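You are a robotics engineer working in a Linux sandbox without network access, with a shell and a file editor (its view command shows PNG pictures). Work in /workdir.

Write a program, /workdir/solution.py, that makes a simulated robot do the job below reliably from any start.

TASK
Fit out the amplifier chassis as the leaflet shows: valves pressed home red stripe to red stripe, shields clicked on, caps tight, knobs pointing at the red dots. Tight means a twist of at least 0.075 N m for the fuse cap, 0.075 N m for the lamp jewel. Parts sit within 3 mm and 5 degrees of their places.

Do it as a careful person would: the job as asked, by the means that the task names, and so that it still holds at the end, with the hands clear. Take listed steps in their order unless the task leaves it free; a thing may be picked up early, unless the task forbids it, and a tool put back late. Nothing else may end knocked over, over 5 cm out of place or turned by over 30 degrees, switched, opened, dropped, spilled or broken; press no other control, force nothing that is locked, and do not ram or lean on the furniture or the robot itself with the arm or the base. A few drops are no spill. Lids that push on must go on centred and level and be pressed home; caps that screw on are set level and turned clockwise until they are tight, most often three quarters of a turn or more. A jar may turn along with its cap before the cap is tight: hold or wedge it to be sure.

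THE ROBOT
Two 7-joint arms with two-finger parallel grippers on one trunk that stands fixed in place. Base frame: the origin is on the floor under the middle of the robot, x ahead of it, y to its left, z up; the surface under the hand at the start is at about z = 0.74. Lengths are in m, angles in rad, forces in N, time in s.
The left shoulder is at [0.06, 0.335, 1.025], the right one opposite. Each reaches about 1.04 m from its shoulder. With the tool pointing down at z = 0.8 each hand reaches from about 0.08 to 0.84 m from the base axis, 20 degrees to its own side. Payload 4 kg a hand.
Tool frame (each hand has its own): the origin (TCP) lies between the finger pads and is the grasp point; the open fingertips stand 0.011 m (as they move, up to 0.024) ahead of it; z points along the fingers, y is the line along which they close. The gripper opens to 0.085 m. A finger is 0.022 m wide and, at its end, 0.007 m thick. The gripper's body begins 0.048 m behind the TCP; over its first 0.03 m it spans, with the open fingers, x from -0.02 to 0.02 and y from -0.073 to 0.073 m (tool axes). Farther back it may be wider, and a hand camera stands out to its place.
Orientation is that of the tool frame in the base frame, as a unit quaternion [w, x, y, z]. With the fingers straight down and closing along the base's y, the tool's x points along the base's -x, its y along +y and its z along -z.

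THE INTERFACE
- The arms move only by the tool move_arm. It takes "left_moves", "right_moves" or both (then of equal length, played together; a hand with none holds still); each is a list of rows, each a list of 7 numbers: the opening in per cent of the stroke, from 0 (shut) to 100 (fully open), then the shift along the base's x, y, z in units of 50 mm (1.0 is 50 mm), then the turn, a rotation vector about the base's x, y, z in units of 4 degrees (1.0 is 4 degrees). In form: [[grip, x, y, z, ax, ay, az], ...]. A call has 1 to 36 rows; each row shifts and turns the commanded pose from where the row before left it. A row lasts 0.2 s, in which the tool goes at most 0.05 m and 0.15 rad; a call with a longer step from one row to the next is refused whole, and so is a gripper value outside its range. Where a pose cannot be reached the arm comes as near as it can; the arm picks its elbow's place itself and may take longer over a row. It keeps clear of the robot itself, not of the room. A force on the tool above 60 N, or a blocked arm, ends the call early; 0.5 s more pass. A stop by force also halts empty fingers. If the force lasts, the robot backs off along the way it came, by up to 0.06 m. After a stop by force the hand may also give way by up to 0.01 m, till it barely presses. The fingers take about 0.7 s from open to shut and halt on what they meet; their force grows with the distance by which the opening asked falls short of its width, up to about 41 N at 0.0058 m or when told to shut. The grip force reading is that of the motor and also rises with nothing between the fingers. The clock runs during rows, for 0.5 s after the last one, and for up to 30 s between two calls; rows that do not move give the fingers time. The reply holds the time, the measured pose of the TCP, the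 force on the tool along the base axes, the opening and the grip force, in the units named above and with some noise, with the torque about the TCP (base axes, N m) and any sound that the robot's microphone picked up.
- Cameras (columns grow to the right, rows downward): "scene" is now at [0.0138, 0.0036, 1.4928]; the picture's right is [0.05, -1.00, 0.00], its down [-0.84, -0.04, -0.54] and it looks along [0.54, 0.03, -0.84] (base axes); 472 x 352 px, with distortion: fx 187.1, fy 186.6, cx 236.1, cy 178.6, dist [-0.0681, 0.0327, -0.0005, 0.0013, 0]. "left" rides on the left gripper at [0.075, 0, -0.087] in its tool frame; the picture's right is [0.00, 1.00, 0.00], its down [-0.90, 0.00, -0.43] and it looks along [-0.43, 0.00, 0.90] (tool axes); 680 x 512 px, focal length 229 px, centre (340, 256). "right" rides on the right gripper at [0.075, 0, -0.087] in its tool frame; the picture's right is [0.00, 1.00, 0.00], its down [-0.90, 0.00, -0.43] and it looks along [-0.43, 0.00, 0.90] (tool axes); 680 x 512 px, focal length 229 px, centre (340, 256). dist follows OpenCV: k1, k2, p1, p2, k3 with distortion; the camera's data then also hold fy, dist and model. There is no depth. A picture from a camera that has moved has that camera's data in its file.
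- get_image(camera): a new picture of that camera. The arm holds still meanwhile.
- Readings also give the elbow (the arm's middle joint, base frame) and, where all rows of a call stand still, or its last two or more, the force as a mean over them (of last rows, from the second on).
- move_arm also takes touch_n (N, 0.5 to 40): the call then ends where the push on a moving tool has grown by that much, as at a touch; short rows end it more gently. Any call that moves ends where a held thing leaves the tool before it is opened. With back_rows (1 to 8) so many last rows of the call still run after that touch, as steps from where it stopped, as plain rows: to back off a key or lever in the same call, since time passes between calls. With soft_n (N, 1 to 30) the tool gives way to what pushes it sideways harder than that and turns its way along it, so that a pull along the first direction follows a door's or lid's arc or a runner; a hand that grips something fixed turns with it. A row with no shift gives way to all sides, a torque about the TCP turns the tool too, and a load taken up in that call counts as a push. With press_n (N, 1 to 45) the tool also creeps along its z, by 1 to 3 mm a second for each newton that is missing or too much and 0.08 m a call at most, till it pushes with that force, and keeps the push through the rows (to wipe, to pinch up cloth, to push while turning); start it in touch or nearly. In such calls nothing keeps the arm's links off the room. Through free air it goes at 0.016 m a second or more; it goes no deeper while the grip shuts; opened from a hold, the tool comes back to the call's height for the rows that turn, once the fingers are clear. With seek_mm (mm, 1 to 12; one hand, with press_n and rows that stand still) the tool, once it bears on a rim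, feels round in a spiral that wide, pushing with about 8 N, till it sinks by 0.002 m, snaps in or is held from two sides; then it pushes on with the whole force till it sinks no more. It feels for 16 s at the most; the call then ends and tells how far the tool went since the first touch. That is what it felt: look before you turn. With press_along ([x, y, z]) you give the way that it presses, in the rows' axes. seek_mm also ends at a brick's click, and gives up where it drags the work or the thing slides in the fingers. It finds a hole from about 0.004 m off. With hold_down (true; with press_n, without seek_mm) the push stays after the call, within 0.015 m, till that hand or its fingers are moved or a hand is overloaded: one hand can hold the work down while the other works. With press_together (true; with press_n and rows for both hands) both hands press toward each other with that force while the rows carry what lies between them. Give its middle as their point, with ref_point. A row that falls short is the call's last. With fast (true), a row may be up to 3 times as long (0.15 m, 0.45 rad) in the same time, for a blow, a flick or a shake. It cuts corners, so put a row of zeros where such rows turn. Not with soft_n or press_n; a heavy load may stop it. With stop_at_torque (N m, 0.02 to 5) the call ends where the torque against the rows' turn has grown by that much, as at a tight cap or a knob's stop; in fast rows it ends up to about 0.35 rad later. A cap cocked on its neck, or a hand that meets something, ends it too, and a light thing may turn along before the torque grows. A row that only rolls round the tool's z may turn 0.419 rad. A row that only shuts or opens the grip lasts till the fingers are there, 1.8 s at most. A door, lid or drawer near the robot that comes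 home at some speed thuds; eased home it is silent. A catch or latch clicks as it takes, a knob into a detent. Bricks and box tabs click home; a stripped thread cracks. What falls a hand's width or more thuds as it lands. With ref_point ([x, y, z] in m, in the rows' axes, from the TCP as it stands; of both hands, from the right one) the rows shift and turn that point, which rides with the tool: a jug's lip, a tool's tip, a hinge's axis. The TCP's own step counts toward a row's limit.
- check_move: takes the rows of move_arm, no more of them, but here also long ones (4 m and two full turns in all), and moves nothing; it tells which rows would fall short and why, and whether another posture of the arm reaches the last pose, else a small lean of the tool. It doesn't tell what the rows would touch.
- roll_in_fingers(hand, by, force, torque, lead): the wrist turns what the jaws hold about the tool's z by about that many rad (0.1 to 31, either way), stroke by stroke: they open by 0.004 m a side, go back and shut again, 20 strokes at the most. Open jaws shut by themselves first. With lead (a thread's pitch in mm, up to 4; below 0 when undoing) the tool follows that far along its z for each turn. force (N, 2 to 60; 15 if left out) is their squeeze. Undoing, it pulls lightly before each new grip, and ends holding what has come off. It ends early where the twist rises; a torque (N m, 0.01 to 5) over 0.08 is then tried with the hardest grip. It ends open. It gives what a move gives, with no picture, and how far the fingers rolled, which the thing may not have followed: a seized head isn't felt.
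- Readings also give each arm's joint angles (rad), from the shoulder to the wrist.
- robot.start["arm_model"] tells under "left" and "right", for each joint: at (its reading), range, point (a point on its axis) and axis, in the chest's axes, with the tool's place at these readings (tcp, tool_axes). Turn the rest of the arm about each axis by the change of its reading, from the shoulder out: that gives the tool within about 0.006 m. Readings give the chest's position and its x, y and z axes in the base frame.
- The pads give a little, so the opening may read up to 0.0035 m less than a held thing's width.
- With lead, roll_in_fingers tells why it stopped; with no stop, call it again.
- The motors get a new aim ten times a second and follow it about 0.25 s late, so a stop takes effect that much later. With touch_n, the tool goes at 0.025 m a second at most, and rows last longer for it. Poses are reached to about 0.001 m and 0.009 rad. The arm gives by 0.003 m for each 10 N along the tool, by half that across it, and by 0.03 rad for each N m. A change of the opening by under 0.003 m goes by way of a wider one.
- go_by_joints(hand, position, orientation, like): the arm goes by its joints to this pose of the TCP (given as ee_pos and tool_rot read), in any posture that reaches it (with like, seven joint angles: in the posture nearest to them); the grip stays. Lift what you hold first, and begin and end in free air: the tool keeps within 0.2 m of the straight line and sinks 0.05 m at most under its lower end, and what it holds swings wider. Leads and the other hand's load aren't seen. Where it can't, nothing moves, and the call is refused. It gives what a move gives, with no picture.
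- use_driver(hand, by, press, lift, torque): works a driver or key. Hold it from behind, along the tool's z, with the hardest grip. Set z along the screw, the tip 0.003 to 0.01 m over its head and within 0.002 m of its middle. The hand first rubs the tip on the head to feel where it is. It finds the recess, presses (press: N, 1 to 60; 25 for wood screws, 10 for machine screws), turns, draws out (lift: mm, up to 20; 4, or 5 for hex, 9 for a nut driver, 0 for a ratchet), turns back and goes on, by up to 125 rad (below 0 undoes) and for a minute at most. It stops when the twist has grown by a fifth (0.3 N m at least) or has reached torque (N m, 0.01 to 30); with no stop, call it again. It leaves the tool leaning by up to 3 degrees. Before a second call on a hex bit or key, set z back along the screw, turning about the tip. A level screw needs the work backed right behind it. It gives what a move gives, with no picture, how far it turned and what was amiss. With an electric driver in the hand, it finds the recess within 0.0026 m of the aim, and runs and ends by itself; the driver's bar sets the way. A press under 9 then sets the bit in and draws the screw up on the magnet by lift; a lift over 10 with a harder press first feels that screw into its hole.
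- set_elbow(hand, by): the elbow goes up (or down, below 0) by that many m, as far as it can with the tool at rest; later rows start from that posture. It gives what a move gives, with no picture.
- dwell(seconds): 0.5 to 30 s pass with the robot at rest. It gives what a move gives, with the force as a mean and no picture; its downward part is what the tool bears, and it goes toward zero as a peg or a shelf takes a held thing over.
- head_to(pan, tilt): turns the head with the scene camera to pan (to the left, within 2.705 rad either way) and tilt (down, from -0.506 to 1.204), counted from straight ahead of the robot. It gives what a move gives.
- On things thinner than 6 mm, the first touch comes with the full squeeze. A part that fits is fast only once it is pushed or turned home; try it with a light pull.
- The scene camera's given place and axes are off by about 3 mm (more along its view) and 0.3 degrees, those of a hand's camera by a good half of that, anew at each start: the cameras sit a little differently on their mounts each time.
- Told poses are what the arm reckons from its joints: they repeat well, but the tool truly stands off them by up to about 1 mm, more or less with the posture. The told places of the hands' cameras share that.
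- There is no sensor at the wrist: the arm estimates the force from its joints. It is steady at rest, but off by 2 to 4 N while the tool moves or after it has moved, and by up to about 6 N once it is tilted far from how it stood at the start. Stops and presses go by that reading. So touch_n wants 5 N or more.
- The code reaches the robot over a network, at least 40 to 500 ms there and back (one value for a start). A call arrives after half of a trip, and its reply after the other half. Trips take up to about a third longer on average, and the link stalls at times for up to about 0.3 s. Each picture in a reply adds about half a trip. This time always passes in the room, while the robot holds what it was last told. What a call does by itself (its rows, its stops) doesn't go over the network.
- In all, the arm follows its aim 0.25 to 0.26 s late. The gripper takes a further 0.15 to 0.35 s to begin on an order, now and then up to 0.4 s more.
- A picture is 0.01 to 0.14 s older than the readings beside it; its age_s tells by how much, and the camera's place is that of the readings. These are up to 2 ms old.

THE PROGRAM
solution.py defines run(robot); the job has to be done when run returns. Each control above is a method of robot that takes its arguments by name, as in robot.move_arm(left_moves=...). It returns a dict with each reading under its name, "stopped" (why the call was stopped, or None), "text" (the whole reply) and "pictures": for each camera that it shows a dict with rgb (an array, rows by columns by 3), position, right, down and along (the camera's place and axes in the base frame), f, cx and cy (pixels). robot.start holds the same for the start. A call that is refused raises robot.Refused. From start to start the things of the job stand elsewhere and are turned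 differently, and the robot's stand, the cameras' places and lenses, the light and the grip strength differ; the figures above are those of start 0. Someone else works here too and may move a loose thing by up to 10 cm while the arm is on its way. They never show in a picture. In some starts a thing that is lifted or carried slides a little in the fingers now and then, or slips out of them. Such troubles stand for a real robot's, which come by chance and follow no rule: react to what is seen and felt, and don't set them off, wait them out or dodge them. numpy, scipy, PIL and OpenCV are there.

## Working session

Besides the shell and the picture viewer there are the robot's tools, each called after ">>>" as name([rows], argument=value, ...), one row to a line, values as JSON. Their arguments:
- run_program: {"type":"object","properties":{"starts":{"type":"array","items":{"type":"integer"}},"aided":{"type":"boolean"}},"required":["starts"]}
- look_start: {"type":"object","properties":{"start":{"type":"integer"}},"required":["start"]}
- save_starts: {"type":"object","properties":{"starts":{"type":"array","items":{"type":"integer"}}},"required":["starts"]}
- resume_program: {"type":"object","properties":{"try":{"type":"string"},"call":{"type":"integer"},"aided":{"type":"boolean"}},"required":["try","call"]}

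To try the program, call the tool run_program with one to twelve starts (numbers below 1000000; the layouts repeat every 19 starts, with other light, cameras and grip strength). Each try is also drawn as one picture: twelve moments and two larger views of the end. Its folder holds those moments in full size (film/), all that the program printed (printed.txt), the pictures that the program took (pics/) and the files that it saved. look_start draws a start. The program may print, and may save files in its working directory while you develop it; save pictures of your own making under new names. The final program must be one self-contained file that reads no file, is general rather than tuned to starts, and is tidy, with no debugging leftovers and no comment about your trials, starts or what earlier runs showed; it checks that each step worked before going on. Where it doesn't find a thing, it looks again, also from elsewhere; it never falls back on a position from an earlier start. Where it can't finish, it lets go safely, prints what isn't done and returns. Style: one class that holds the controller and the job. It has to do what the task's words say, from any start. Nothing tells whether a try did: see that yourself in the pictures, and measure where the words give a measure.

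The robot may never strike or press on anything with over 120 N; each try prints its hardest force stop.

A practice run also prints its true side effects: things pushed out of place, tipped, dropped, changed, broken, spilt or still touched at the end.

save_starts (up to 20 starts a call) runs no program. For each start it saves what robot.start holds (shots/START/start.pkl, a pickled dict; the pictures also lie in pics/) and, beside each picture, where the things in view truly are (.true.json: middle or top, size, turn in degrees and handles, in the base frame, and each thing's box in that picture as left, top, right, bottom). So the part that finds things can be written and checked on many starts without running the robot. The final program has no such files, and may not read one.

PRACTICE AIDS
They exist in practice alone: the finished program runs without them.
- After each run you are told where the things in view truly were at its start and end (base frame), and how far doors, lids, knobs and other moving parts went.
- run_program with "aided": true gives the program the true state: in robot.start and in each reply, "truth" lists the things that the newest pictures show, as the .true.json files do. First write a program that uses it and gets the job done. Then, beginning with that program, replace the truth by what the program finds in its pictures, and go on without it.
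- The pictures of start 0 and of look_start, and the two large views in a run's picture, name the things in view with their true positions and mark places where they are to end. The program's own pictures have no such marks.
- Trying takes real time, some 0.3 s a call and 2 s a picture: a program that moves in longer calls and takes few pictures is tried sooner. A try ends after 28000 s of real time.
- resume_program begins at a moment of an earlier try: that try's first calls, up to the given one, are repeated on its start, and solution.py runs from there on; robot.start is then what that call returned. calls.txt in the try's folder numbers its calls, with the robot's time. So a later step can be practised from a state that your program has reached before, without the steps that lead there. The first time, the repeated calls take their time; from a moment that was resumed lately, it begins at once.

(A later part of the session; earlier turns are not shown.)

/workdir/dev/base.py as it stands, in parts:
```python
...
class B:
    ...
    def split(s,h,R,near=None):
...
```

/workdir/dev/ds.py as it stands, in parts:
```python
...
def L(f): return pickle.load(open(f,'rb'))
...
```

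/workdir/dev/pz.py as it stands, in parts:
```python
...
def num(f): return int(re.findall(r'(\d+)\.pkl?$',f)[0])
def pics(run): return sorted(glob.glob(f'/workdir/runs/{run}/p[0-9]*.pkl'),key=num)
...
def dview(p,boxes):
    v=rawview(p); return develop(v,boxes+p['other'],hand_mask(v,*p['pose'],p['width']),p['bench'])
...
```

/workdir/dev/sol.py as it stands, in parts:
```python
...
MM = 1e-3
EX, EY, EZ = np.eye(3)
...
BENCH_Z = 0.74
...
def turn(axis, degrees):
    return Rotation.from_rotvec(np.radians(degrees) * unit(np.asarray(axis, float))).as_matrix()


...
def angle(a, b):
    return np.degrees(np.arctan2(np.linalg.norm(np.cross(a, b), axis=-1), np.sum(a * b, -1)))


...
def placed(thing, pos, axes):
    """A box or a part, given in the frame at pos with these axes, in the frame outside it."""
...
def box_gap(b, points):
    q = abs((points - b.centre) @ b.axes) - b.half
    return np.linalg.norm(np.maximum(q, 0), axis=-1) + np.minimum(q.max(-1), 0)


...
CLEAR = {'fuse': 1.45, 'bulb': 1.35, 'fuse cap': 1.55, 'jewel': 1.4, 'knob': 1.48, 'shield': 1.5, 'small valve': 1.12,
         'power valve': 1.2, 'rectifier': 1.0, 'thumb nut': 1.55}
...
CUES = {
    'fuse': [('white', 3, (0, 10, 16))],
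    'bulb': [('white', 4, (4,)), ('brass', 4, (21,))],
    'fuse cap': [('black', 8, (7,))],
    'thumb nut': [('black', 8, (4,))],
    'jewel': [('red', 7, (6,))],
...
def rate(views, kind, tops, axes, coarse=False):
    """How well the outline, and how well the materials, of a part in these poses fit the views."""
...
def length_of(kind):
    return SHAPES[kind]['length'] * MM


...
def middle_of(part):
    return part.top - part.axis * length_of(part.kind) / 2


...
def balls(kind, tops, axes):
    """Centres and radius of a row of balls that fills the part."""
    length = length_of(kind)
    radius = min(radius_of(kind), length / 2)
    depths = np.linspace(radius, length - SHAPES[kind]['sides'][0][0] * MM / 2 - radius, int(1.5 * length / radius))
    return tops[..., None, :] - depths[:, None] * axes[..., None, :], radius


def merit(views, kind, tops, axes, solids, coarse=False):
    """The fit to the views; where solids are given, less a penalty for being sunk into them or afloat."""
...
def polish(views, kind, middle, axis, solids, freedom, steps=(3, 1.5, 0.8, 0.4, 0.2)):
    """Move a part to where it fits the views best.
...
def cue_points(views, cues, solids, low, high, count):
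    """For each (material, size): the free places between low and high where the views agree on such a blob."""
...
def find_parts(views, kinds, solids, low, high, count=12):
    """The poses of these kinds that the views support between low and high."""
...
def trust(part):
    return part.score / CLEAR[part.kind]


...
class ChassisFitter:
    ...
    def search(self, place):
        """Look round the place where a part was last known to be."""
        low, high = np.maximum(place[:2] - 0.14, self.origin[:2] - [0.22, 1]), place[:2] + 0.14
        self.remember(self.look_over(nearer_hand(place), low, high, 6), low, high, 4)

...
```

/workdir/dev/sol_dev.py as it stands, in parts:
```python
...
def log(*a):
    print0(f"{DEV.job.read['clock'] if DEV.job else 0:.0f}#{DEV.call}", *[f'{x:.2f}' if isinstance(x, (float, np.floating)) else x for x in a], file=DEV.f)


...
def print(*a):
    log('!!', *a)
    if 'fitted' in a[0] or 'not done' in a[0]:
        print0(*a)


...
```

```bash
cd /workdir; sed -n '163,316p;458,475p' src/b_see.py; sed -n '/^def furniture/,/^def /p' src/c_room.py; cat dev/q44.py
```

```text
MATERIALS = {
    'mirror': ((-0.6, 0.9), (-0.2, -0.08), (-0.4, -0.2), (0.04, 1)),
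    'plate': ((-0.9, -0.25), (-0.18, -0.08), (-0.32, -0.2), (0, 1)),
    'black': ((-3, -0.8), (-0.2, 0.06), (-0.36, 0.1), (0, 1)),
    'red': ((-1, 0), (0.5, 1.3), (-0.4, 0.1), (0, 1)),
    'brown': ((-1.3, -0.3), (0.18, 0.55), (-0.2, 0.12), (0, 1)),
    'brass': ((-1, 0.3), (0.03, 0.35), (0.25, 1.3), (0, 1)),
    'white': ((0.1, 1), (-0.28, -0.09), (-0.44, -0.2), (0, 1)),
    'cream': ((0.15, 0.9), (-0.14, -0.08), (-0.19, -0.11), (0, 1)),
    'pale': ((-0.5, 0.9), (-0.18, -0.05), (-0.3, -0.08), (0, 1)),
    'bench': ((-1.2, 0.6), (-0.04, 0.06), (-0.07, 0.12), (0, 0.03)),
    'rack': ((-1.2, -0.4), (-0.2, -0.13), (-0.37, -0.25), (0, 1)),
    'grey': ((-0.5, 0.9), (-0.19, -0.11), (-0.35, -0.2), (0, 1)),
}
SHAPES = {
    'fuse': dict(length=32, sides=[(0, 32, 3.2, 3.2)], rims=[(32, 3.1, 1), (25.6, 3.2, 0), (6.4, 3.2, 0), (0, 3.1, -1)],
                 bands=[(7, 25, 3, 'grey')], faces=[(32, 1.3, 'white')]),
    'bulb': dict(length=27, sides=[(0, 12, 4.5, 4.5), (13, 22, 4.8, 5.2)],
                 rims=[(27, 3.2, 1), (12.3, 4.5, 0), (0.3, 4.3, -1)],
                 dome=(22, 5.1, 5, 'pale'), bands=[(1, 11, 4.5, 'brass'), (14, 23, 5, 'pale')]),
    'fuse cap': dict(length=18, sides=[(1, 17, 8.8, 8.8)], rims=[(17.8, 8.2, 1), (0.8, 8.5, -1)],
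                     bands=[(1, 17, 9, 'black')], faces=[(18, 5, 'black'), (0, 6, 'black')]),
    'jewel': dict(length=22, sides=[(0, 9, 10.3, 10.3), (11, 16, 8, 8)], rims=[(11, 7.8, 0), (0, 10, -1)],
                  dome=(15, 8.2, 7.5, 'red'), bands=[(11, 17, 8, 'red')]),
    'knob': dict(length=17, sides=[(3, 17, 10.1, 9)], rims=[(17, 9, 1), (0, 10.8, -1)],
                 bands=[(2, 16, 9.5, 'pale')], faces=[(17, 5, 'cream'), (0, 7, 'cream')]),
    'shield': dict(length=67, sides=[(0, 64, 14, 14)], rims=[(66.6, 13.1, 1), (66.6, 5.6, 1), (0, 14, -1)],
                   bands=[(5, 62, 14, 'pale')], faces=[(67, 9.7, 'grey'), (67, 3, 'black')]),
    'small valve': dict(length=58, sides=[(9, 45, 10.7, 10.7), (19, 37, 7.3, 7.3)],
                        rims=[(45.8, 10.3, 0), (18.5, 7.5, 0), (10, 10.3, -1)],
                        dome=(46, 10.3, 8.5, 'mirror'), bands=[(19, 37, 7, 'plate')]),
    'power valve': dict(length=82, sides=[(14, 34, 15.6, 15.6), (35, 69, 14.5, 14.5)],
                        rims=[(69.5, 14.5, 0), (34, 15, 0), (14, 15.6, -1)],
                        dome=(71, 14.5, 12.5, 'mirror'), bands=[(15, 33, 15.5, 'black'), (48, 66, 9, 'plate')]),
    'rectifier': dict(length=96, sides=[(14, 34, 15.6, 15.6), (40, 85, 18, 18)],
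                      rims=[(85.5, 17.9, 0), (34, 15.5, 0), (14, 15.6, -1)],
                      dome=(86, 17.9, 11.5, 'mirror'), bands=[(15, 33, 15.5, 'brown'), (48, 79, 11, 'plate')]),
    'thumb nut': dict(length=10, sides=[(1, 9, 8.8, 8.8)], rims=[(9.5, 8.4, 1), (0.5, 8.5, -1)],
                      bands=[(1, 9, 9, 'black')], faces=[(10, 6, 'black')]),
}
# The score of a clear sighting.
CLEAR = {'fuse': 1.45, 'bulb': 1.35, 'fuse cap': 1.55, 'jewel': 1.4, 'knob': 1.48, 'shield': 1.5, 'small valve': 1.12,
         'power valve': 1.2, 'rectifier': 1.0, 'thumb nut': 1.55}
# Points (height over the foot, radius, slope of the surface in degrees) of the red stripe or the knob's pointer.
BASE_STRIPE = [(s, 15.8, 0) for s in range(17, 33, 3)]
SOCKET_STRIPE = [(s, 16.2, 0) for s in (3, 5, 7, 9)]
MARK = {'small valve': [(s, 10.8, 0) for s in range(12, 46, 4)]
                       + [(47.5, 10.6, 15), (49.7, 9.7, 30), (51.7, 8.3, 45), (52.9, 7, 55), (53.8, 5.5, 60)],
        'power valve': BASE_STRIPE + [(73.3, 15.2, 20), (75.5, 14.3, 30), (77.5, 13.1, 35), (79.4, 11.6, 45),
                                      (81, 9.8, 55), (81.7, 8, 70), (82.2, 6.2, 75)],
        'rectifier': BASE_STRIPE + [(88.1, 18.6, 20), (90.1, 17.6, 30), (92, 16.1, 40), (93.6, 14.1, 50),
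                                    (95.1, 11.9, 65), (95.7, 9.6, 80), (96, 7.4, 80)],
        'knob': [(17, r, 90) for r in np.arange(1.2, 8.5, 0.8)]}
# How far above the bench (mm) the foot of a part is when it stands in its hole of the rack.
IN_RACK = {'fuse': 4, 'bulb': 8, 'small valve': 13, 'power valve': 6, 'rectifier': 6}
# What draws the eye to each kind: material, size (mm) and depths under the top (mm) at which it may show.
CUES = {
    'fuse': [('white', 3, (0, 10, 16))],
    'bulb': [('white', 4, (4,)), ('brass', 4, (21,))],
    'fuse cap': [('black', 8, (7,))],
    'thumb nut': [('black', 8, (4,))],
    'jewel': [('red', 7, (6,))],
    'knob': [('cream', 8, (1, 8, 16))],
    'shield': [('black', 5, (0,)), ('grey', 12, (2, 18, 34, 50))],
    'small valve': [('mirror', 9, (9,)), ('plate', 8, (28,))],
    'power valve': [('mirror', 12, (9,)), ('black', 13, (58,))],
    'rectifier': [('mirror', 12, (9,)), ('brown', 13, (71,))],
}
MODELS = {name: shape(**spec) for name, spec in SHAPES.items()}
MODELS['pins'] = shape(58, sides=[(1, 6, 5, 5), (1, 6, 2, 2)])


def rate(views, kind, tops, axes, coarse=False):
    """How well the outline, and how well the materials, of a part in these poses fit the views."""
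    model = MODELS[kind]
    pos, rot = np.array([v.pos for v in views]), np.array([v.axes for v in views])
    top, axis = (tops - pos[:, None]) @ rot, axes @ rot
    eye = -unit(top)
    cos = np.sum(eye * axis, -1, keepdims=True)
    sin = np.sqrt(np.maximum(1 - cos * cos, 0))
    toward = unit(eye - cos * axis)
    upward = (sin * axis - cos * toward) * np.hypot(model.squash * sin, cos)
    basis = np.stack([top, axis, toward, np.cross(axis, toward), upward], 2).astype(np.float32)
    aspect = np.concatenate([np.ones_like(cos), sin, np.maximum(cos, 0), np.maximum(-cos, 0),
                             ramp(cos, -0.1, 0.1), ramp(-cos, -0.1, 0.1)], -1).astype(np.float32)

    def read(table, layer):
        p = table @ basis
        q = p[..., :2] / np.maximum(p[..., 2:], 1e-3)
        pixels = [np.float32(v.f) * k + np.float32(v.c) for v, k in zip(views, q)]
        depth = np.array([lookup(v.depth, k) for v, k in zip(views, pixels)])
        values = np.array([lookup(getattr(v, layer), k) for v, k in zip(views, pixels)])
        return q, values, (depth > p[..., 2] * 1000 - 4) & (p[..., 2] > 0.03)

    q, e, seen = read(model.points, 'edges')
    e = e[..., 2 * coarse:2 * coarse + 2] - np.float32(128)
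    t = model.tangents @ basis
    tx, ty = t[..., 0] - q[..., 0] * t[..., 2], t[..., 1] - q[..., 1] * t[..., 2]
    edge = (e[..., 0] * (ty * ty - tx * tx) - e[..., 1] * 2 * tx * ty) / (tx * tx + ty * ty + 1e-20) / 60
    weight = aspect @ model.weights.T
    weight /= weight.sum(-1, keepdims=True)
    outline = (edge * weight * seen).sum((0, 2)) / ((weight * seen).sum((0, 2)) + 0.3)
    total, amount = 0, 0.3
    for material, table, weight in model.patches:
        _, colour, seen = read(table, 'colour')
        weight = seen * np.maximum(aspect @ weight, 0)[..., None] / len(table)
        total = total + (likeness(colour, MATERIALS[material]) * weight).sum((0, 2))
        amount = amount + weight.sum((0, 2))
    return outline, total / amount


def length_of(kind):
    return SHAPES[kind]['length'] * MM


def radius_of(kind):
    return max(side[2] for side in SHAPES[kind]['sides']) * MM


def middle_of(part):
    return part.top - part.axis * length_of(part.kind) / 2


def lowest(kind, tops, axes):
    spec = SHAPES[kind]
    rings = [(s, r) for s0, s1, r0, r1 in spec['sides'] for s, r in ((s0, r0), (s1, r1))] + [(0, 4), (spec['length'], 2)]
    s, radius = np.array(rings).T * MM
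    up = axes[..., 2:]
    return (tops[..., 2:] + (s - length_of(kind)) * up - radius * np.sqrt(np.maximum(1 - up * up, 0))).min(-1)


def balls(kind, tops, axes):
    """Centres and radius of a row of balls that fills the part."""
    length = length_of(kind)
    radius = min(radius_of(kind), length / 2)
    depths = np.linspace(radius, length - SHAPES[kind]['sides'][0][0] * MM / 2 - radius, int(1.5 * length / radius))
    return tops[..., None, :] - depths[:, None] * axes[..., None, :], radius


def merit(views, kind, tops, axes, solids, coarse=False):
    """The fit to the views; where solids are given, less a penalty for being sunk into them or afloat."""
    outline, material = rate(views, kind, tops, axes, coarse)
    score = outline + 0.5 * material
    if solids is None:
        return score
    gaps = [lowest(kind, tops, axes) - BENCH_Z]
    centres, radius = balls(kind, tops, axes)
    for b in solids:
        gap = box_gap(b, centres).min(-1) - radius
        gaps.append(np.where(axes[:, 2] > 0.999, np.maximum(gap, 0), gap) if b.name == 'rack' and kind in IN_RACK else gap)
    gaps = np.array(gaps)
    return score - 60 * np.maximum(-0.002 - gaps, 0).sum(0) - 25 * np.maximum(gaps.min(0) - 0.005, 0)


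def strongest(parts):
    """The parts that no more trusted one overlaps."""
    kept = []
    for part in sorted(parts, key=lambda p: -trust(p)):
        if not any(overlap(part, other) for other in kept):
            kept.append(part)
    return kept


def trust(part):
    return part.score / CLEAR[part.kind]


def overlap(a, b):
    (p, r), (q, s) = balls(a.kind, a.top, a.axis), balls(b.kind, b.top, b.axis)
    return np.linalg.norm(p[:, None] - q, axis=-1).min() < max(0.75 * (r + s), max(r, s))


def furniture(origin, axes, leaflet, rack):
    """What stands round the chassis; leaflet gives the left and right edges (mm) of the one behind it."""
    floor = origin - EZ * CHASSIS_HEIGHT
    boxes = [box('chassis', (-83.5, -152.5, -57), (95, 152.5, 0), origin, axes),
             box('transformer', (47, 89, 0), (83, 125, 55), origin, axes),
             box('transformer', (50, -32, 0), (100, 40, 52), origin, axes),
             box('transformer', (50, -140, 0), (105, -52, 56), origin, axes),
             box('pedals', (14, 364, 0), (146, 900, 19), floor, axes),
             box('pedals', (8, 371.5, 0), (150, 900, 61), floor, axes),
             box('pedals', (45, 400, 0), (135, 900, 80), floor, axes),
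             box('ukulele', (-35, -900, 0), (85, -445, 55), floor, axes),
             box('wall', (330, -1500, 0), (400, 1500, 1200), floor, axes),
             box('shelf', (105, -1500, 580), (330, 60, 1000), floor, axes),
             box('shelf', (200, -95, 410), (330, -45, 600), floor, axes),
             box('trunk', (-150, -150, 0), (110, 150, 1600))]
    for x, lean, left, right in ((122, 28, *leaflet), (198, 14, 900, 366), (132, 28, -390, -900)):
        boxes.append(box('leaflet', (0, right, 0), (90, left, 305), floor + axes @ EX * x * MM, axes @ turn(EY, lean)))
        boxes.append(box('leaflet', (x + 25, right - 4, 0), (330, left + 4, 20), floor, axes))
    for places, radius in ((NOVAL, 11), (OCTAL, 14), ([LAMP_HOLDER, FUSE_HOLDER], 7), (SHAFTS, 3)):
        boxes += [box('fitting', (x - radius, y - radius, 0), (x + radius, y + radius, z or 12), origin, axes)
                  for x, y, z in places]
    return boxes + ([rack] if rack else [])


def layer(height):
from q43 import *
R=collections.defaultdict(list); F=[]; t=0; n=0; B=[]
for run in RUNS[int(sys.argv[1])::2]:
    for d,views,low,high,side in load(run):
        t0=time.process_time()
        found=find_parts(views,list(SHAPES),d['boxes'],[*low,BENCH_Z+0.003],[*high,BENCH_Z+0.105],8)
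        t+=time.process_time()-t0; n+=1; B.append(np.median([v.bench_colour for v in views],0))
        j=ChassisFitter.__new__(ChassisFitter); vars(j).update(d)
        found=strongest([p for p in found if trust(p)>0.55 and j.may_be_loose(p)])
        tr=truth(run,d,side)
        for kind,c in tr:
            R[kind].append((round(float(max([trust(p) for p in found if p.kind==kind and np.linalg.norm(middle_of(p)-c)<0.008] or [0])),2),run[9:]))
        F+=[(round(float(trust(p)),2),p.kind,run[9:],np.round((middle_of(p)-d['origin'])*1000).astype(int).tolist()) for p in found if p.kind not in('thumb nut','knob') and not any(np.linalg.norm(middle_of(p)-c)<0.008 and k==p.kind for k,c in truth(run,d,1)+truth(run,d,-1))]
for k,v in R.items(): print(k,len(v),'mean',np.mean([a for a,_ in v]).round(3),*[f'{a}:{b}' for a,b in sorted(v)[:6]])
print('false',len(F),sorted(F)[::-1][:6]); print('cpu',t/n,np.min(B,0),np.max(B,0))
```

```bash
cd /workdir/dev; cat ds.py | head -30; cat > q54.py <<'E'
from pz import *
run='030_start227'
d=L(f'/workdir/runs/{run}/search_638.pk')
views=[dview(L(f),d['boxes']) for f in pics(run) if 620<num(f)<=638]
o=d['origin']; print(o, len(views))
c=np.array([0.681,-0.07,0.832]); print((c-o)*1000)
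for sol in (None,d['boxes']):
  for t in (40,50,60):
    ax=turn(EY,-t)@EZ
    p=polish(views,'power valve',c,ax,sol,'free')
    print(sol is None,(middle_of(p)-o)*1000,p.axis,angle(p.axis,EZ),trust(p), rate(views,'power valve',p.top[None],p.axis[None]))
    cs,r=balls(p.kind,p.top,p.axis)
    print([(b.name,round(1000*(box_gap(b,cs).min()-r),1)) for b in d['boxes'] if box_gap(b,cs).min()-r<0.01])
place=o+np.array([-4,-21,72])*MM
low, high = np.maximum(place[:2] - 0.14, o[:2] - [0.22, 1]), place[:2] + 0.14
found=find_parts(views,['power valve','rectifier','knob'],d['boxes'],[*low,BENCH_Z+0.003],[*high,BENCH_Z+0.105],4)
for p in found: print(p.kind,(middle_of(p)-o)*1000,angle(p.axis,EZ),trust(p))
cu=cue_points(views,{c[:2] for c in CUES['power valve']},d['boxes'],np.array([*low,BENCH_Z+0.003]),[*high,BENCH_Z+0.105],20)
for k,v in cu.items(): print(k,np.round((v-o)*1000).tolist())
E
OMP_NUM_THREADS=1 python q54.py
```

```text
import os
import sys,glob,pickle,os,time,numpy as np
sys.path.insert(0,'/workdir/dev')
from sol import *
def folder(k): return os.path.dirname(sorted(glob.glob(f'/workdir/runs/*_start{k}/sur_left0.pkl'))[-1])
from PIL import Image
np.set_printoptions(precision=2,suppress=True,linewidth=200)
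def L(f): return pickle.load(open(f,'rb'))
C=L('/workdir/dev/C.pk'); T=L('/workdir/dev/T.pk')
N={'fuse':'fuse','pilot bulb':'bulb','fuse cap':'fuse cap','lamp jewel':'jewel','small valve':'small valve','valve shield':'shield','power valve':'power valve','rectifier valve':'rectifier','amplifier knob':'knob'}
def origin(k): o=C[k]['left'][1]; return np.array([o[0],o[1],.7965])
def mount(k,h): return C[k][h][0]
def mk(p,m,boxes,dz=0):
    v=make_view(p,m); v.pos=v.pos-EZ*dz; return develop(v,boxes,hand_mask(v,p['tcp'],p['R'],p['width']),np.array([4.9,.19,.4]))
def simple_boxes(o): return [box('chassis',(-83,-152,-56),(95,152,0),o)]
def sviews(k,boxes=None,hands=('left','right')):
    return [mk(L(f'{folder(k)}/sur_{h}{i}.pkl'),mount(k,h),boxes or simple_boxes(origin(k)),C[k][h][1][2]-.7965) for h in hands for i in range(14)]
def save(a,f='/workdir/v/a.png'): Image.fromarray(np.clip(a,0,255).astype('uint8')).save(f)
import __main__
class Refused(Exception): pass
__main__.Refused=Refused
[ 0.66 -0.05  0.8 ] 6
[ 17.44 -20.12  35.5 ]
True [ 15.26 -20.76  35.67] [-0.66 -0.09  0.75] 41.7765240532861 0.7546573 (array([0.52], dtype=float32), array([0.76], dtype=float32))
[('chassis', np.float64(6.4)), ('transformer', np.float64(6.9)), ('fitting', np.float64(-0.5))]
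True [ 15.61 -21.01  35.3 ] [-0.66 -0.1   0.74] 41.929703034461724 0.75634557 (array([0.52], dtype=float32), array([0.78], dtype=float32))
[('chassis', np.float64(6.0)), ('transformer', np.float64(6.6)), ('fitting', np.float64(-0.6))]
True [ 19.21 -20.32  38.68] [-0.78 -0.07  0.62] 51.32270983719301 0.5693062 (array([0.3], dtype=float32), array([0.76], dtype=float32))
[('transformer', np.float64(0.9)), ('fitting', np.float64(6.1))]
False [ 15.26 -20.76  35.67] [-0.66 -0.09  0.75] 41.7765240532861 0.7546573877334595 (array([0.52], dtype=float32), array([0.76], dtype=float32))
[('chassis', np.float64(6.4)), ('transformer', np.float64(6.9)), ('fitting', np.float64(-0.5))]
False [ 15.61 -21.01  35.3 ] [-0.66 -0.1   0.74] 41.929703034461724 0.7563455899556478 (array([0.52], dtype=float32), array([0.78], dtype=float32))
[('chassis', np.float64(6.0)), ('transformer', np.float64(6.6)), ('fitting', np.float64(-0.6))]
False [ 19.21 -20.32  38.68] [-0.78 -0.07  0.62] 51.32270983719301 0.569306214650472 (array([0.3], dtype=float32), array([0.76], dtype=float32))
[('transformer', np.float64(0.9)), ('fitting', np.float64(6.1))]
power valve [ 137.31 -102.32    9.69] 21.22480727618976 0.5015714963277181
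power valve [  0.48 -66.9   41.  ] 0.0 0.5129033247629858
knob [ 119.29 -107.67   40.31] 69.7096662738398 0.6054570801487474
knob [112.89 -12.33  48.52] 72.7445092014642 0.2889719396024137
('mirror', 12) [[135.0, -107.0, 30.0], [135.0, 88.0, 12.0], [135.0, 70.0, -26.0], [135.0, 97.0, 30.0], [-30.0, -56.0, 48.0], [78.0, -38.0, 10.0], [135.0, -35.0, 39.0], [87.0, -161.0, -2.0], [-24.0, -29.0, 33.0], [114.0, -155.0, 10.0], [111.0, -32.0, 48.0], [123.0, -125.0, -2.0], [126.0, -128.0, -11.0], [51.0, -161.0, 48.0], [135.0, 46.0, 48.0], [-27.0, 25.0, 48.0], [135.0, 13.0, 48.0], [-87.0, -26.0, 36.0], [33.0, 10.0, 48.0], [45.0, -8.0, 36.0]]
('black', 13) [[-57.0, -122.0, 27.0], [108.0, 85.0, -11.0], [114.0, 61.0, -53.0], [42.0, 28.0, 21.0], [114.0, -134.0, -53.0], [111.0, 58.0, -38.0], [111.0, 58.0, -29.0], [108.0, 58.0, -20.0], [60.0, -47.0, 48.0], [111.0, -131.0, -26.0], [42.0, 25.0, 10.0], [45.0, 4.0, 48.0], [-3.0, -77.0, 30.0], [99.0, 73.0, 30.0], [42.0, -119.0, 36.0], [24.0, -104.0, 27.0], [87.0, -149.0, 48.0], [42.0, 31.0, 36.0], [135.0, -95.0, -5.0], [0.0, -68.0, 48.0]]
```

```bash
cd /workdir; grep -H 'hover.*|err' runs/*/log.txt | python -c "
import sys,re,numpy as np
n=0;runs=set()
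for l in sys.stdin:
    m=re.search(r'\|err \[(.*?)\] ttilt (\d+)',l); e=np.array(m[1].split(),float); n+=1; runs.add(l.split('/')[1])
    if np.linalg.norm(e)>2.2 or int(m[2])>4: print(l[5:150].strip())
print(n,len(runs))
"; grep -H '  seek \[' runs/0[123]*/log.txt | python -c "
import sys,re,numpy as np
for l in sys.stdin:
    m=re.search(r'seek \[(.*?)\] (\w+)',l); e=np.array(m[1].split(),float)
    if e[2]>2.8 or m[2]=='False' and abs(e[2])>3: print(l[5:100].strip())
"; sed -n '/^def load_balls/,/^def plan_views/p' src/d_plan.py
```

```text
015_start0/log.txt:1234#775   hover small valve@[ 0 80 53] tilt 0 tr 0.82 mark 179.7 |err [-0.5 -0.  -3.9] ttilt 2 merr -7.3 marks 4 [-0.2 -0.1
015_start5/log.txt:700#520   hover fuse@[ -57 -123   46] tilt 0 tr 0.78 |err [-0.1 -3.6 -1.5] ttilt 15 marks 4 [-0.5 -0.1  0. ]
015_start5/log.txt:1146#731   hover small valve@[  0 125  53] tilt 0 tr 0.90 mark -179.9 |err [ 0.6  0.5 -2.7] ttilt 1 merr -2.9 marks 7 [0.2 0.4
015_start5/log.txt:1240#794   hover small valve@[-1 81 51] tilt 0 tr 1.04 mark -175.8 |err [ 0.  -1.2 -2.2] ttilt 1 merr 2.2 marks 4 [0.2 0.4 0.
015_start5/log.txt:1304#838   hover small valve@[-1 35 45] tilt 0 tr 0.99 mark -170.3 |err [ -0.    1.1 -11.9] ttilt 1 merr 1.7 marks 6 [-0.1  0.
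015_start5/log.txt:1538#979   hover power valve@[  0 -18  72] tilt 0 tr 0.92 mark 157.2 |err [-0.6  1.1  4.7] ttilt 1 merr -22.8 marks 4 [0.2 0.1
015_start5/log.txt:1832#1130   hover power valve@[  0 -67  68] tilt 0 tr 0.63 mark -179.7 |err [-1.2  1.5 -4.8] ttilt 2 merr 15.3 marks 3 [0.2 0.
016_start1/log.txt:873#414   hover small valve@[-1 35 53] tilt 0 tr 0.61 mark -179.8 |err [-0.5 -0.   1.5] ttilt 179 marks 6 [ 0. -0.  0.]
016_start10/log.txt:941#492   hover small valve@[ 0 35 53] tilt 0 tr 0.84 mark 179.9 |err [ 1.   0.1 -2.5] ttilt 1 merr 13.9 marks 4 [ 0.1 -0.
016_start12/log.txt:719#398   hover small valve@[-1 35 52] tilt 0 tr 0.71 mark 179.8 |err [-7.5  4.7 -2.1] ttilt 34 marks 8 [ 0.1 -0.3  0. ]
016_start17/log.txt:214#145   hover bulb@[-58 -73  36] tilt 0 tr 0.92 |err [0.4 2.5 0.3] ttilt 6 marks 7 [ 0.1 -0.3  0. ]
016_start17/log.txt:344#219   hover jewel@[-58 -72  50] tilt 0 tr 0.78 |err [-1.   2.4  0.2] ttilt 0 marks 6 [0.  0.1 0. ]
016_start17/log.txt:704#360   hover small valve@[ 0 36 52] tilt 0 tr 0.83 mark 179.9 |err [-2.5  1.8 -0.1] ttilt 5 merr -2.1 marks 8 [0.2 0.3 0.
016_start17/log.txt:962#499   hover shield@[  1 126 108] tilt 0 tr 0.99 |err [1.1 2.  0.5] ttilt 0 marks 6 [-0.3  0.2  0. ]
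016_start18/log.txt:557#318   hover small valve@[-2 80 52] tilt 0 tr 1.07 mark 179.8 |err [-0.6  0.2  2.8] ttilt 0 merr -3.2 marks 4 [0. 0. 0.]
016_start18/log.txt:1298#765   hover knob@[-58  72  36] tilt 0 tr 0.72 mark 7.3 |err [ 0.1 -0.2 -3. ] ttilt 2 merr 4.3 marks 4 [-0.3 -0.3  0. ]
016_start7/log.txt:926#611   hover bulb@[-58 -72  36] tilt 0 tr 0.78 |err [0.5 0.3 0.9] ttilt 18 marks 8 [-0.2 -0.   0. ]
016_start8/log.txt:804#415   hover small valve@[-1 80 53] tilt 0 tr 0.81 mark 179.9 |err [-0.6  0.6 -4.9] ttilt 0 merr 1.9 marks 4 [-1.4  0.6  0.
017_start14/log.txt:1044#571   hover power valve@[  0 -18  68] tilt 0 tr 1.00 mark -174.3 |err [0.6 0.8 7.4] ttilt 2 merr 3.7 marks 5 [0.1 0.1 0.
281 23
015_start5/log.txt:1559#982   seek [ 0.9 -0.1  9.8] False [-5.8, 0.7, 7.5]
016_start12/log.txt:742#403   seek [  5.1  -4.4 -23.1] False [4.9, -2.1, 10.4]
017_start14/log.txt:1054#575   seek [-0.2  1.8  7.8] True [1.5, -1.7, -0.5]
018_start2/log.txt:591#299   seek [-2.5 -0.1  3. ] False [0.2, 1.0, 0.2]
019_start33/log.txt:1252#816   seek [-0.2  0.8  3.4] False [-0.7, -1.7, 8.6]
020_start32/log.txt:1423#774   seek [-0.1 -0.1  6.7] False [3.3, -1.2, 5.9]
020_start32/log.txt:1432#778   seek [1.3 0.2 3.7] True [-0.1, 0.5, 1.1]
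020_start41/log.txt:1399#644   seek [ 0.3 -1.1  9.8] True [0.2, 2.6, -0.5]
028_start109/log.txt:1107#681   seek [-1.5 -0.1  4.9] False [2.9, -3.0, 7.7]
030_start233/log.txt:1208#731   seek [ 0.3  3.4 14.9] False [-1.7, -1.5, 8.2]
030_start233/log.txt:1223#736   seek [-1.3 -3.4  2.9] False [1.4, -0.7, 1.3]
030_start233/log.txt:1232#741   seek [1.6 1.6 3.1] False [1.7, -2.0, 0.8]
def load_balls(held):
    radius = radius_of(held.kind)
    return np.float32([(*(held.top - d * held.axis), radius, 0)
                       for d in np.linspace(radius, length_of(held.kind) - 0.8 * radius, 6)])


def gap_to(thing, points):
    """The distance of the points from a box or a part."""
    if hasattr(thing, 'half'):
        return box_gap(thing, points)
    d = points - middle_of(thing)
    along = d @ thing.axis
    q = np.stack([abs(along) - length_of(thing.kind) / 2,
                  np.sqrt(np.maximum((d * d).sum(-1) - along ** 2, 0)) - radius_of(thing.kind)], -1)
    return np.linalg.norm(np.maximum(q, 0), axis=-1) + np.minimum(q.max(-1), 0)


def bounds(thing):
    if hasattr(thing, 'half'):
        centre, half = thing.centre, abs(thing.axes) @ thing.half
    else:
        centre, half = middle_of(thing), abs(thing.axis) * length_of(thing.kind) / 2 + radius_of(thing.kind)
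    return np.float32(centre - half), np.float32(centre + half)


def clearance(hand, spheres, pos, axes, things):
    """For each pose the least gap, up to PLENTY, that hand and forearm leave. Fingers may come low over a surface."""
    centres = np.float32(pos[:, None] + spheres[:, :3] @ axes.transpose(0, 2, 1))
    centres[..., 2] += 0.003 * spheres[:, 4]
    centres = np.concatenate([centres, np.float32(posture(hand, pos, axes)[0])], 1)
    radii = np.append(spheres[:, 3], [0.055] * 3)
    gaps = np.minimum(centres[..., 2] - BENCH_Z - radii, PLENTY)
    low, high = centres.min(0) - radii[:, None] - PLENTY, centres.max(0) + radii[:, None] + PLENTY
    for thing in things:
        a, b = bounds(thing)
        near = np.flatnonzero(((low < b) & (high > a)).all(1))
        if len(near):
            gaps[:, near] = np.minimum(gaps[:, near], gap_to(thing, centres[:, near]) - radii[near])
    return gaps.min(1)


def tightness(gap):
    """The cost of leaving no more than this gap."""
    return np.where(gap < 0.001, np.inf, (np.maximum(0.009 - gap, 0) / 0.004) ** 2 + 8 * (PLENTY - gap))


def strain(slack):
    """The cost of coming this near to a limit of reach."""
    return np.where(slack < 0, np.inf, ramp(slack, 0.035, 0) ** 2)


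def windings(hand, start, goal):
    """The goal with its yaw wound either way round, first the way that doesn't run the wrist into its stop."""
    short = wrap(goal[5] - start[5])
    goals = [np.append(goal[:5], start[5] + yaw) for yaw in (short, short - np.copysign(360, short))]
    roll = posture(hand, *poses_of(np.linspace(start, goals[0], 30)))[1]
    return goals[::-1] if abs(np.diff(roll)).max() > 180 else goals


def effort(way):
    return np.linalg.norm(np.diff(np.array(way)[:, :3], axis=0), axis=1).sum() + 0.02 * len(way)


def ways_between(start, goal, lane):
    """The corners of ways that go straight, over the top, or by the lane at x = lane; the shortest first."""
    ways = [[start, goal]]
    heights = [*np.arange(min(start[2], goal[2]), 1.1, 0.02), max(start[2], goal[2])]
    for z, via in product(heights, ([], [start], [goal], [start, goal])):
        xy = np.array([start[:2]] + [(lane, v[1]) for v in via] + [goal[:2]])
        share = np.cumsum(np.r_[0, np.linalg.norm(np.diff(xy, axis=0), axis=1) + 1e-3])[:, None]
        level = np.column_stack([xy, np.full(len(xy), z), start[3:] + share / share[-1] * (goal - start)[3:]])
        ways.append([start, *level, goal])
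    return sorted(ways, key=effort)


def plan_route(hand, spheres, start, goal, things, haze, lane):
    """The corners of a way that keeps clear of things, with side steps at its ends if need be; or None.

    Away from its ends it also stays over the haze, the room into which tall things may have been moved.
    """
    ends = poses_of([start, goal])
    end_gaps, least_slack = clearance(hand, spheres, *ends, things), min(*posture(hand, *ends)[2], 0) - 0.004

    def price(way):
        pos, axes = poses_of(np.vstack([way[0]] + [between(a, b, 0.014, 10) for a, b in zip(way, way[1:])]))
        if posture(hand, pos, axes)[2].min() < least_slack:
            return np.inf
        gap, offsets = clearance(hand, spheres, pos, axes, things), pos - ends[0][:, None]
        if gap.min() < min(end_gaps.min() - 0.002, 0.004):
            return np.inf
        wanted = np.minimum((end_gaps[:, None] + 0.3 * np.linalg.norm(offsets, axis=-1)).min(0), 0.016)
        abroad = np.linalg.norm(offsets[..., :2], axis=-1).min(0) > 0.06
        hazy = 0.004 - clearance(hand, spheres, pos[abroad], axes[abroad], haze) if abroad.any() else 0
        return effort(way) + 20 * np.maximum(wanted - gap, 0).sum() + 3 * np.maximum(hazy, 0).sum()

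    def cheapest(ways):
        least, best = np.inf, None
        for way in ways:
            cost = price(way) if effort(way) < least else np.inf
            if cost < least:
                least, best = cost, way
        return best

    def side_step(end):
        shifts = product((-0.08, -0.04, 0, 0.04, 0.08), (-0.06, 0, 0.06), (0.02, 0.06, 0.12))
        steps = np.array([(*(end[:3] + shift), *(share * end[3:5]), end[5]) for shift in shifts for share in (1, 0.5, 0)])
        pos, axes = poses_of(steps)
        room = clearance(hand, spheres, pos, axes, things) + np.minimum(posture(hand, pos, axes)[2], 0.06) + 0.2 * pos[:, 2]
        costs = {k: price([end, steps[k]]) - 10 * room[k] for k in np.argsort(-room)[:60]}
        best = min(costs, key=costs.get)
        return steps[best] if np.isfinite(costs[best]) else end

    return (cheapest(ways_between(start, goal, lane))
            or cheapest([start, *way, goal] for way in ways_between(side_step(start), side_step(goal), lane)))


def travel_times(hand, start, stances):
    roll = posture(hand, *poses_of(np.vstack([start, stances])))[1]
    steps = np.array(stances) - start
    return np.linalg.norm(steps[:, :3], axis=1) / 0.2 + np.linalg.norm(steps[:, 3:5], axis=1) / 20 + abs(roll[1:] - roll[0]) / 40


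def short_tour(hand, start, stances):
    """The stances in an order that always goes on to the nearest."""
    left, tour = list(stances), [start]
    while left:
        tour.append(left.pop(travel_times(hand, tour[-1], left).argmin()))
    return tour[1:]


def plan_views(hand, targets, anchors, leans, heights, floor, start, things, count, valve=None):
```

```bash
cd /workdir/dev; cat > q55.py <<'E'
from pz import *
import collections
R=collections.defaultdict(list)
for f in sorted(glob.glob('/workdir/runs/0[123]*/log.txt')):
    run=f.split('/')[-2]
    if run<'017' or not glob.glob(f'/workdir/runs/{run}/on_*.pk'): continue
    d=L(glob.glob(f'/workdir/runs/{run}/on_*.pk')[0])
    for l in open(f):
        m=re.search(r'#(\d+)   hover (.*?)@',l)
        if not m or not os.path.exists(f'/workdir/runs/{run}/p{m[1]}.pkl'): continue
        p=L(f'/workdir/runs/{run}/p{m[1]}.pkl')
        if not p['held'] or length_of(p['held'].kind)<0.05: continue
        v=dview(p,d['boxes']); part=placed(p['held'],*p['pose'])
        s=np.arange(-6,26,1.0)
        sc=merit([v],part.kind,part.top-np.outer(s*MM,part.axis),np.tile(part.axis,(len(s),1)),None)/CLEAR[part.kind]
        R[part.kind].append((s[sc.argmax()],round(float(sc.max()),2),round(float(sc[3:10].max()),2),p['held'].slant,run,m[1]))
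for k,v in R.items():
    a=np.array([x[:4] for x in v]); print(k,len(v),np.percentile(a[:,0],[0,2,10,50,90,98,100]),np.percentile(a[:,1],[0,2,10,50,90]))
    for x in v:
        if abs(x[0])>3 or x[1]<0.45: print('    ',*x)
E
export OMP_NUM_THREADS=1 OPENBLAS_NUM_THREADS=1; time python q55.py
```

```text
small valve 182 [-5.   -3.38 -2.    0.    1.    4.38 15.  ] [0.33 0.37 0.42 0.51 0.59]
     -2.0 0.4 0.4 0 017_start14 310
     -1.0 0.39 0.39 0 017_start16 309
     1.0 0.43 0.43 0 018_start11 422
     7.0 0.45 0.44 0 018_start11 526
     -1.0 0.39 0.39 0 018_start16 305
     -1.0 0.44 0.44 0 018_start2 409
     0.0 0.43 0.43 0 019_start33 427
     0.0 0.44 0.44 0 019_start35 350
     5.0 0.53 0.49 0 019_start38 339
     0.0 0.42 0.42 0 019_start40 338
     -2.0 0.44 0.44 0 019_start40 376
     0.0 0.41 0.41 0 019_start45 396
     -1.0 0.33 0.33 0 019_start47 301
     -1.0 0.41 0.41 0 020_start39 307
     4.0 0.49 0.47 0 020_start39 498
     1.0 0.42 0.42 0 020_start41 449
     0.0 0.44 0.44 0 020_start43 377
     2.0 0.37 0.37 0 020_start46 331
     11.0 0.59 0.53 0 020_start46 431
     -1.0 0.41 0.41 0 020_start48 303
     -5.0 0.52 0.47 0 020_start48 523
     4.0 0.57 0.54 0 020_start49 349
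     0.0 0.4 0.4 0 020_start54 306
     0.0 0.44 0.44 0 020_start54 342
     -2.0 0.42 0.42 0 021_start64 558
     -4.0 0.46 0.44 20 022_start31 382
     -5.0 0.37 0.32 20 022_start36 498
     0.0 0.44 0.44 0 022_start51 405
     -2.0 0.42 0.42 0 022_start58 306
     0.0 0.41 0.41 0 022_start67 304
     -1.0 0.42 0.42 0 028_start108 388
     -2.0 0.42 0.42 0 028_start109 311
     0.0 0.39 0.39 0 028_start111 305
     2.0 0.36 0.36 0 028_start200 306
     -1.0 0.43 0.43 0 028_start242 309
     15.0 0.53 0.48 0 029_start115 569
     0.0 0.38 0.38 0 029_start116 355
     1.0 0.41 0.41 0 029_start117 359
     -2.0 0.44 0.44 0 029_start117 463
     -2.0 0.44 0.44 0 029_start118 339
     0.0 0.41 0.41 0 029_start118 376
     2.0 0.43 0.43 0 029_start119 305
     -1.0 0.41 0.41 0 030_start217 328
     -4.0 0.58 0.48 0 030_start217 429
     1.0 0.43 0.43 20 030_start221 412
     4.0 0.55 0.51 0 030_start227 334
     -3.0 0.44 0.44 0 030_start228 923
     -1.0 0.44 0.44 0 030_start234 376
     -3.0 0.35 0.35 0 030_start254 423
shield 176 [-4. -3. -2.  0.  1.  1.  3.] [0.35 0.41 0.57 0.68 0.78]
     0.0 0.35 0.35 0 018_start24 542
     -4.0 0.63 0.55 0 020_start41 561
     0.0 0.36 0.36 20 022_start37 469
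     0.0 0.4 0.4 20 028_start113 463
     0.0 0.41 0.41 20 028_start242 511
     0.0 0.42 0.42 20 030_start227 476
     -4.0 0.82 0.63 0 030_start233 537
power valve 116 [-5.  -5.  -2.   0.  12.5 20.7 25. ] [0.25 0.49 0.56 0.65 0.76]
     7.0 0.69 0.52 0 017_start14 571
     20.0 0.64 0.63 0 018_start24 684
     -5.0 0.67 0.54 0 019_start34 601
     20.0 0.63 0.61 0 019_start38 528
     4.0 0.58 0.58 0 020_start32 770
     25.0 0.48 0.42 0 020_start41 640
     20.0 0.59 0.58 0 020_start46 648
     19.0 0.58 0.54 0 020_start49 612
     19.0 0.59 0.55 0 022_start31 613
     19.0 0.59 0.55 0 022_start62 591
     22.0 0.62 0.59 0 022_start83 685
     6.0 0.76 0.58 0 028_start109 677
     20.0 0.66 0.63 0 028_start109 751
     -5.0 0.57 0.55 0 028_start110 575
     19.0 0.59 0.58 0 029_start118 632
     -4.0 0.64 0.51 0 030_start220 605
     18.0 0.65 0.59 0 030_start221 664
     2.0 0.25 0.25 20 030_start227 614
     -5.0 0.49 0.47 0 030_start228 1151
     -4.0 0.62 0.6 0 030_start233 575
     -5.0 0.55 0.48 0 030_start233 636
     21.0 0.55 0.53 0 030_start254 712
rectifier 63 [-4.  -2.  -1.8  0.   2.  25.  25. ] [0.32 0.38 0.48 0.73 0.82]
     -4.0 0.77 0.68 20 022_start36 796
     5.0 0.57 0.47 20 028_start109 789
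     -1.0 0.41 0.41 0 030_start233 727
     25.0 0.32 0.29 0 030_start233 745
     25.0 0.39 0.24 0 030_start233 764
     24.0 0.44 0.26 0 030_start233 857
     24.0 0.39 0.28 0 030_start233 876
     25.0 0.38 0.28 0 030_start233 896
real	0m43.360s
user	0m39.392s
sys	0m2.688s
```

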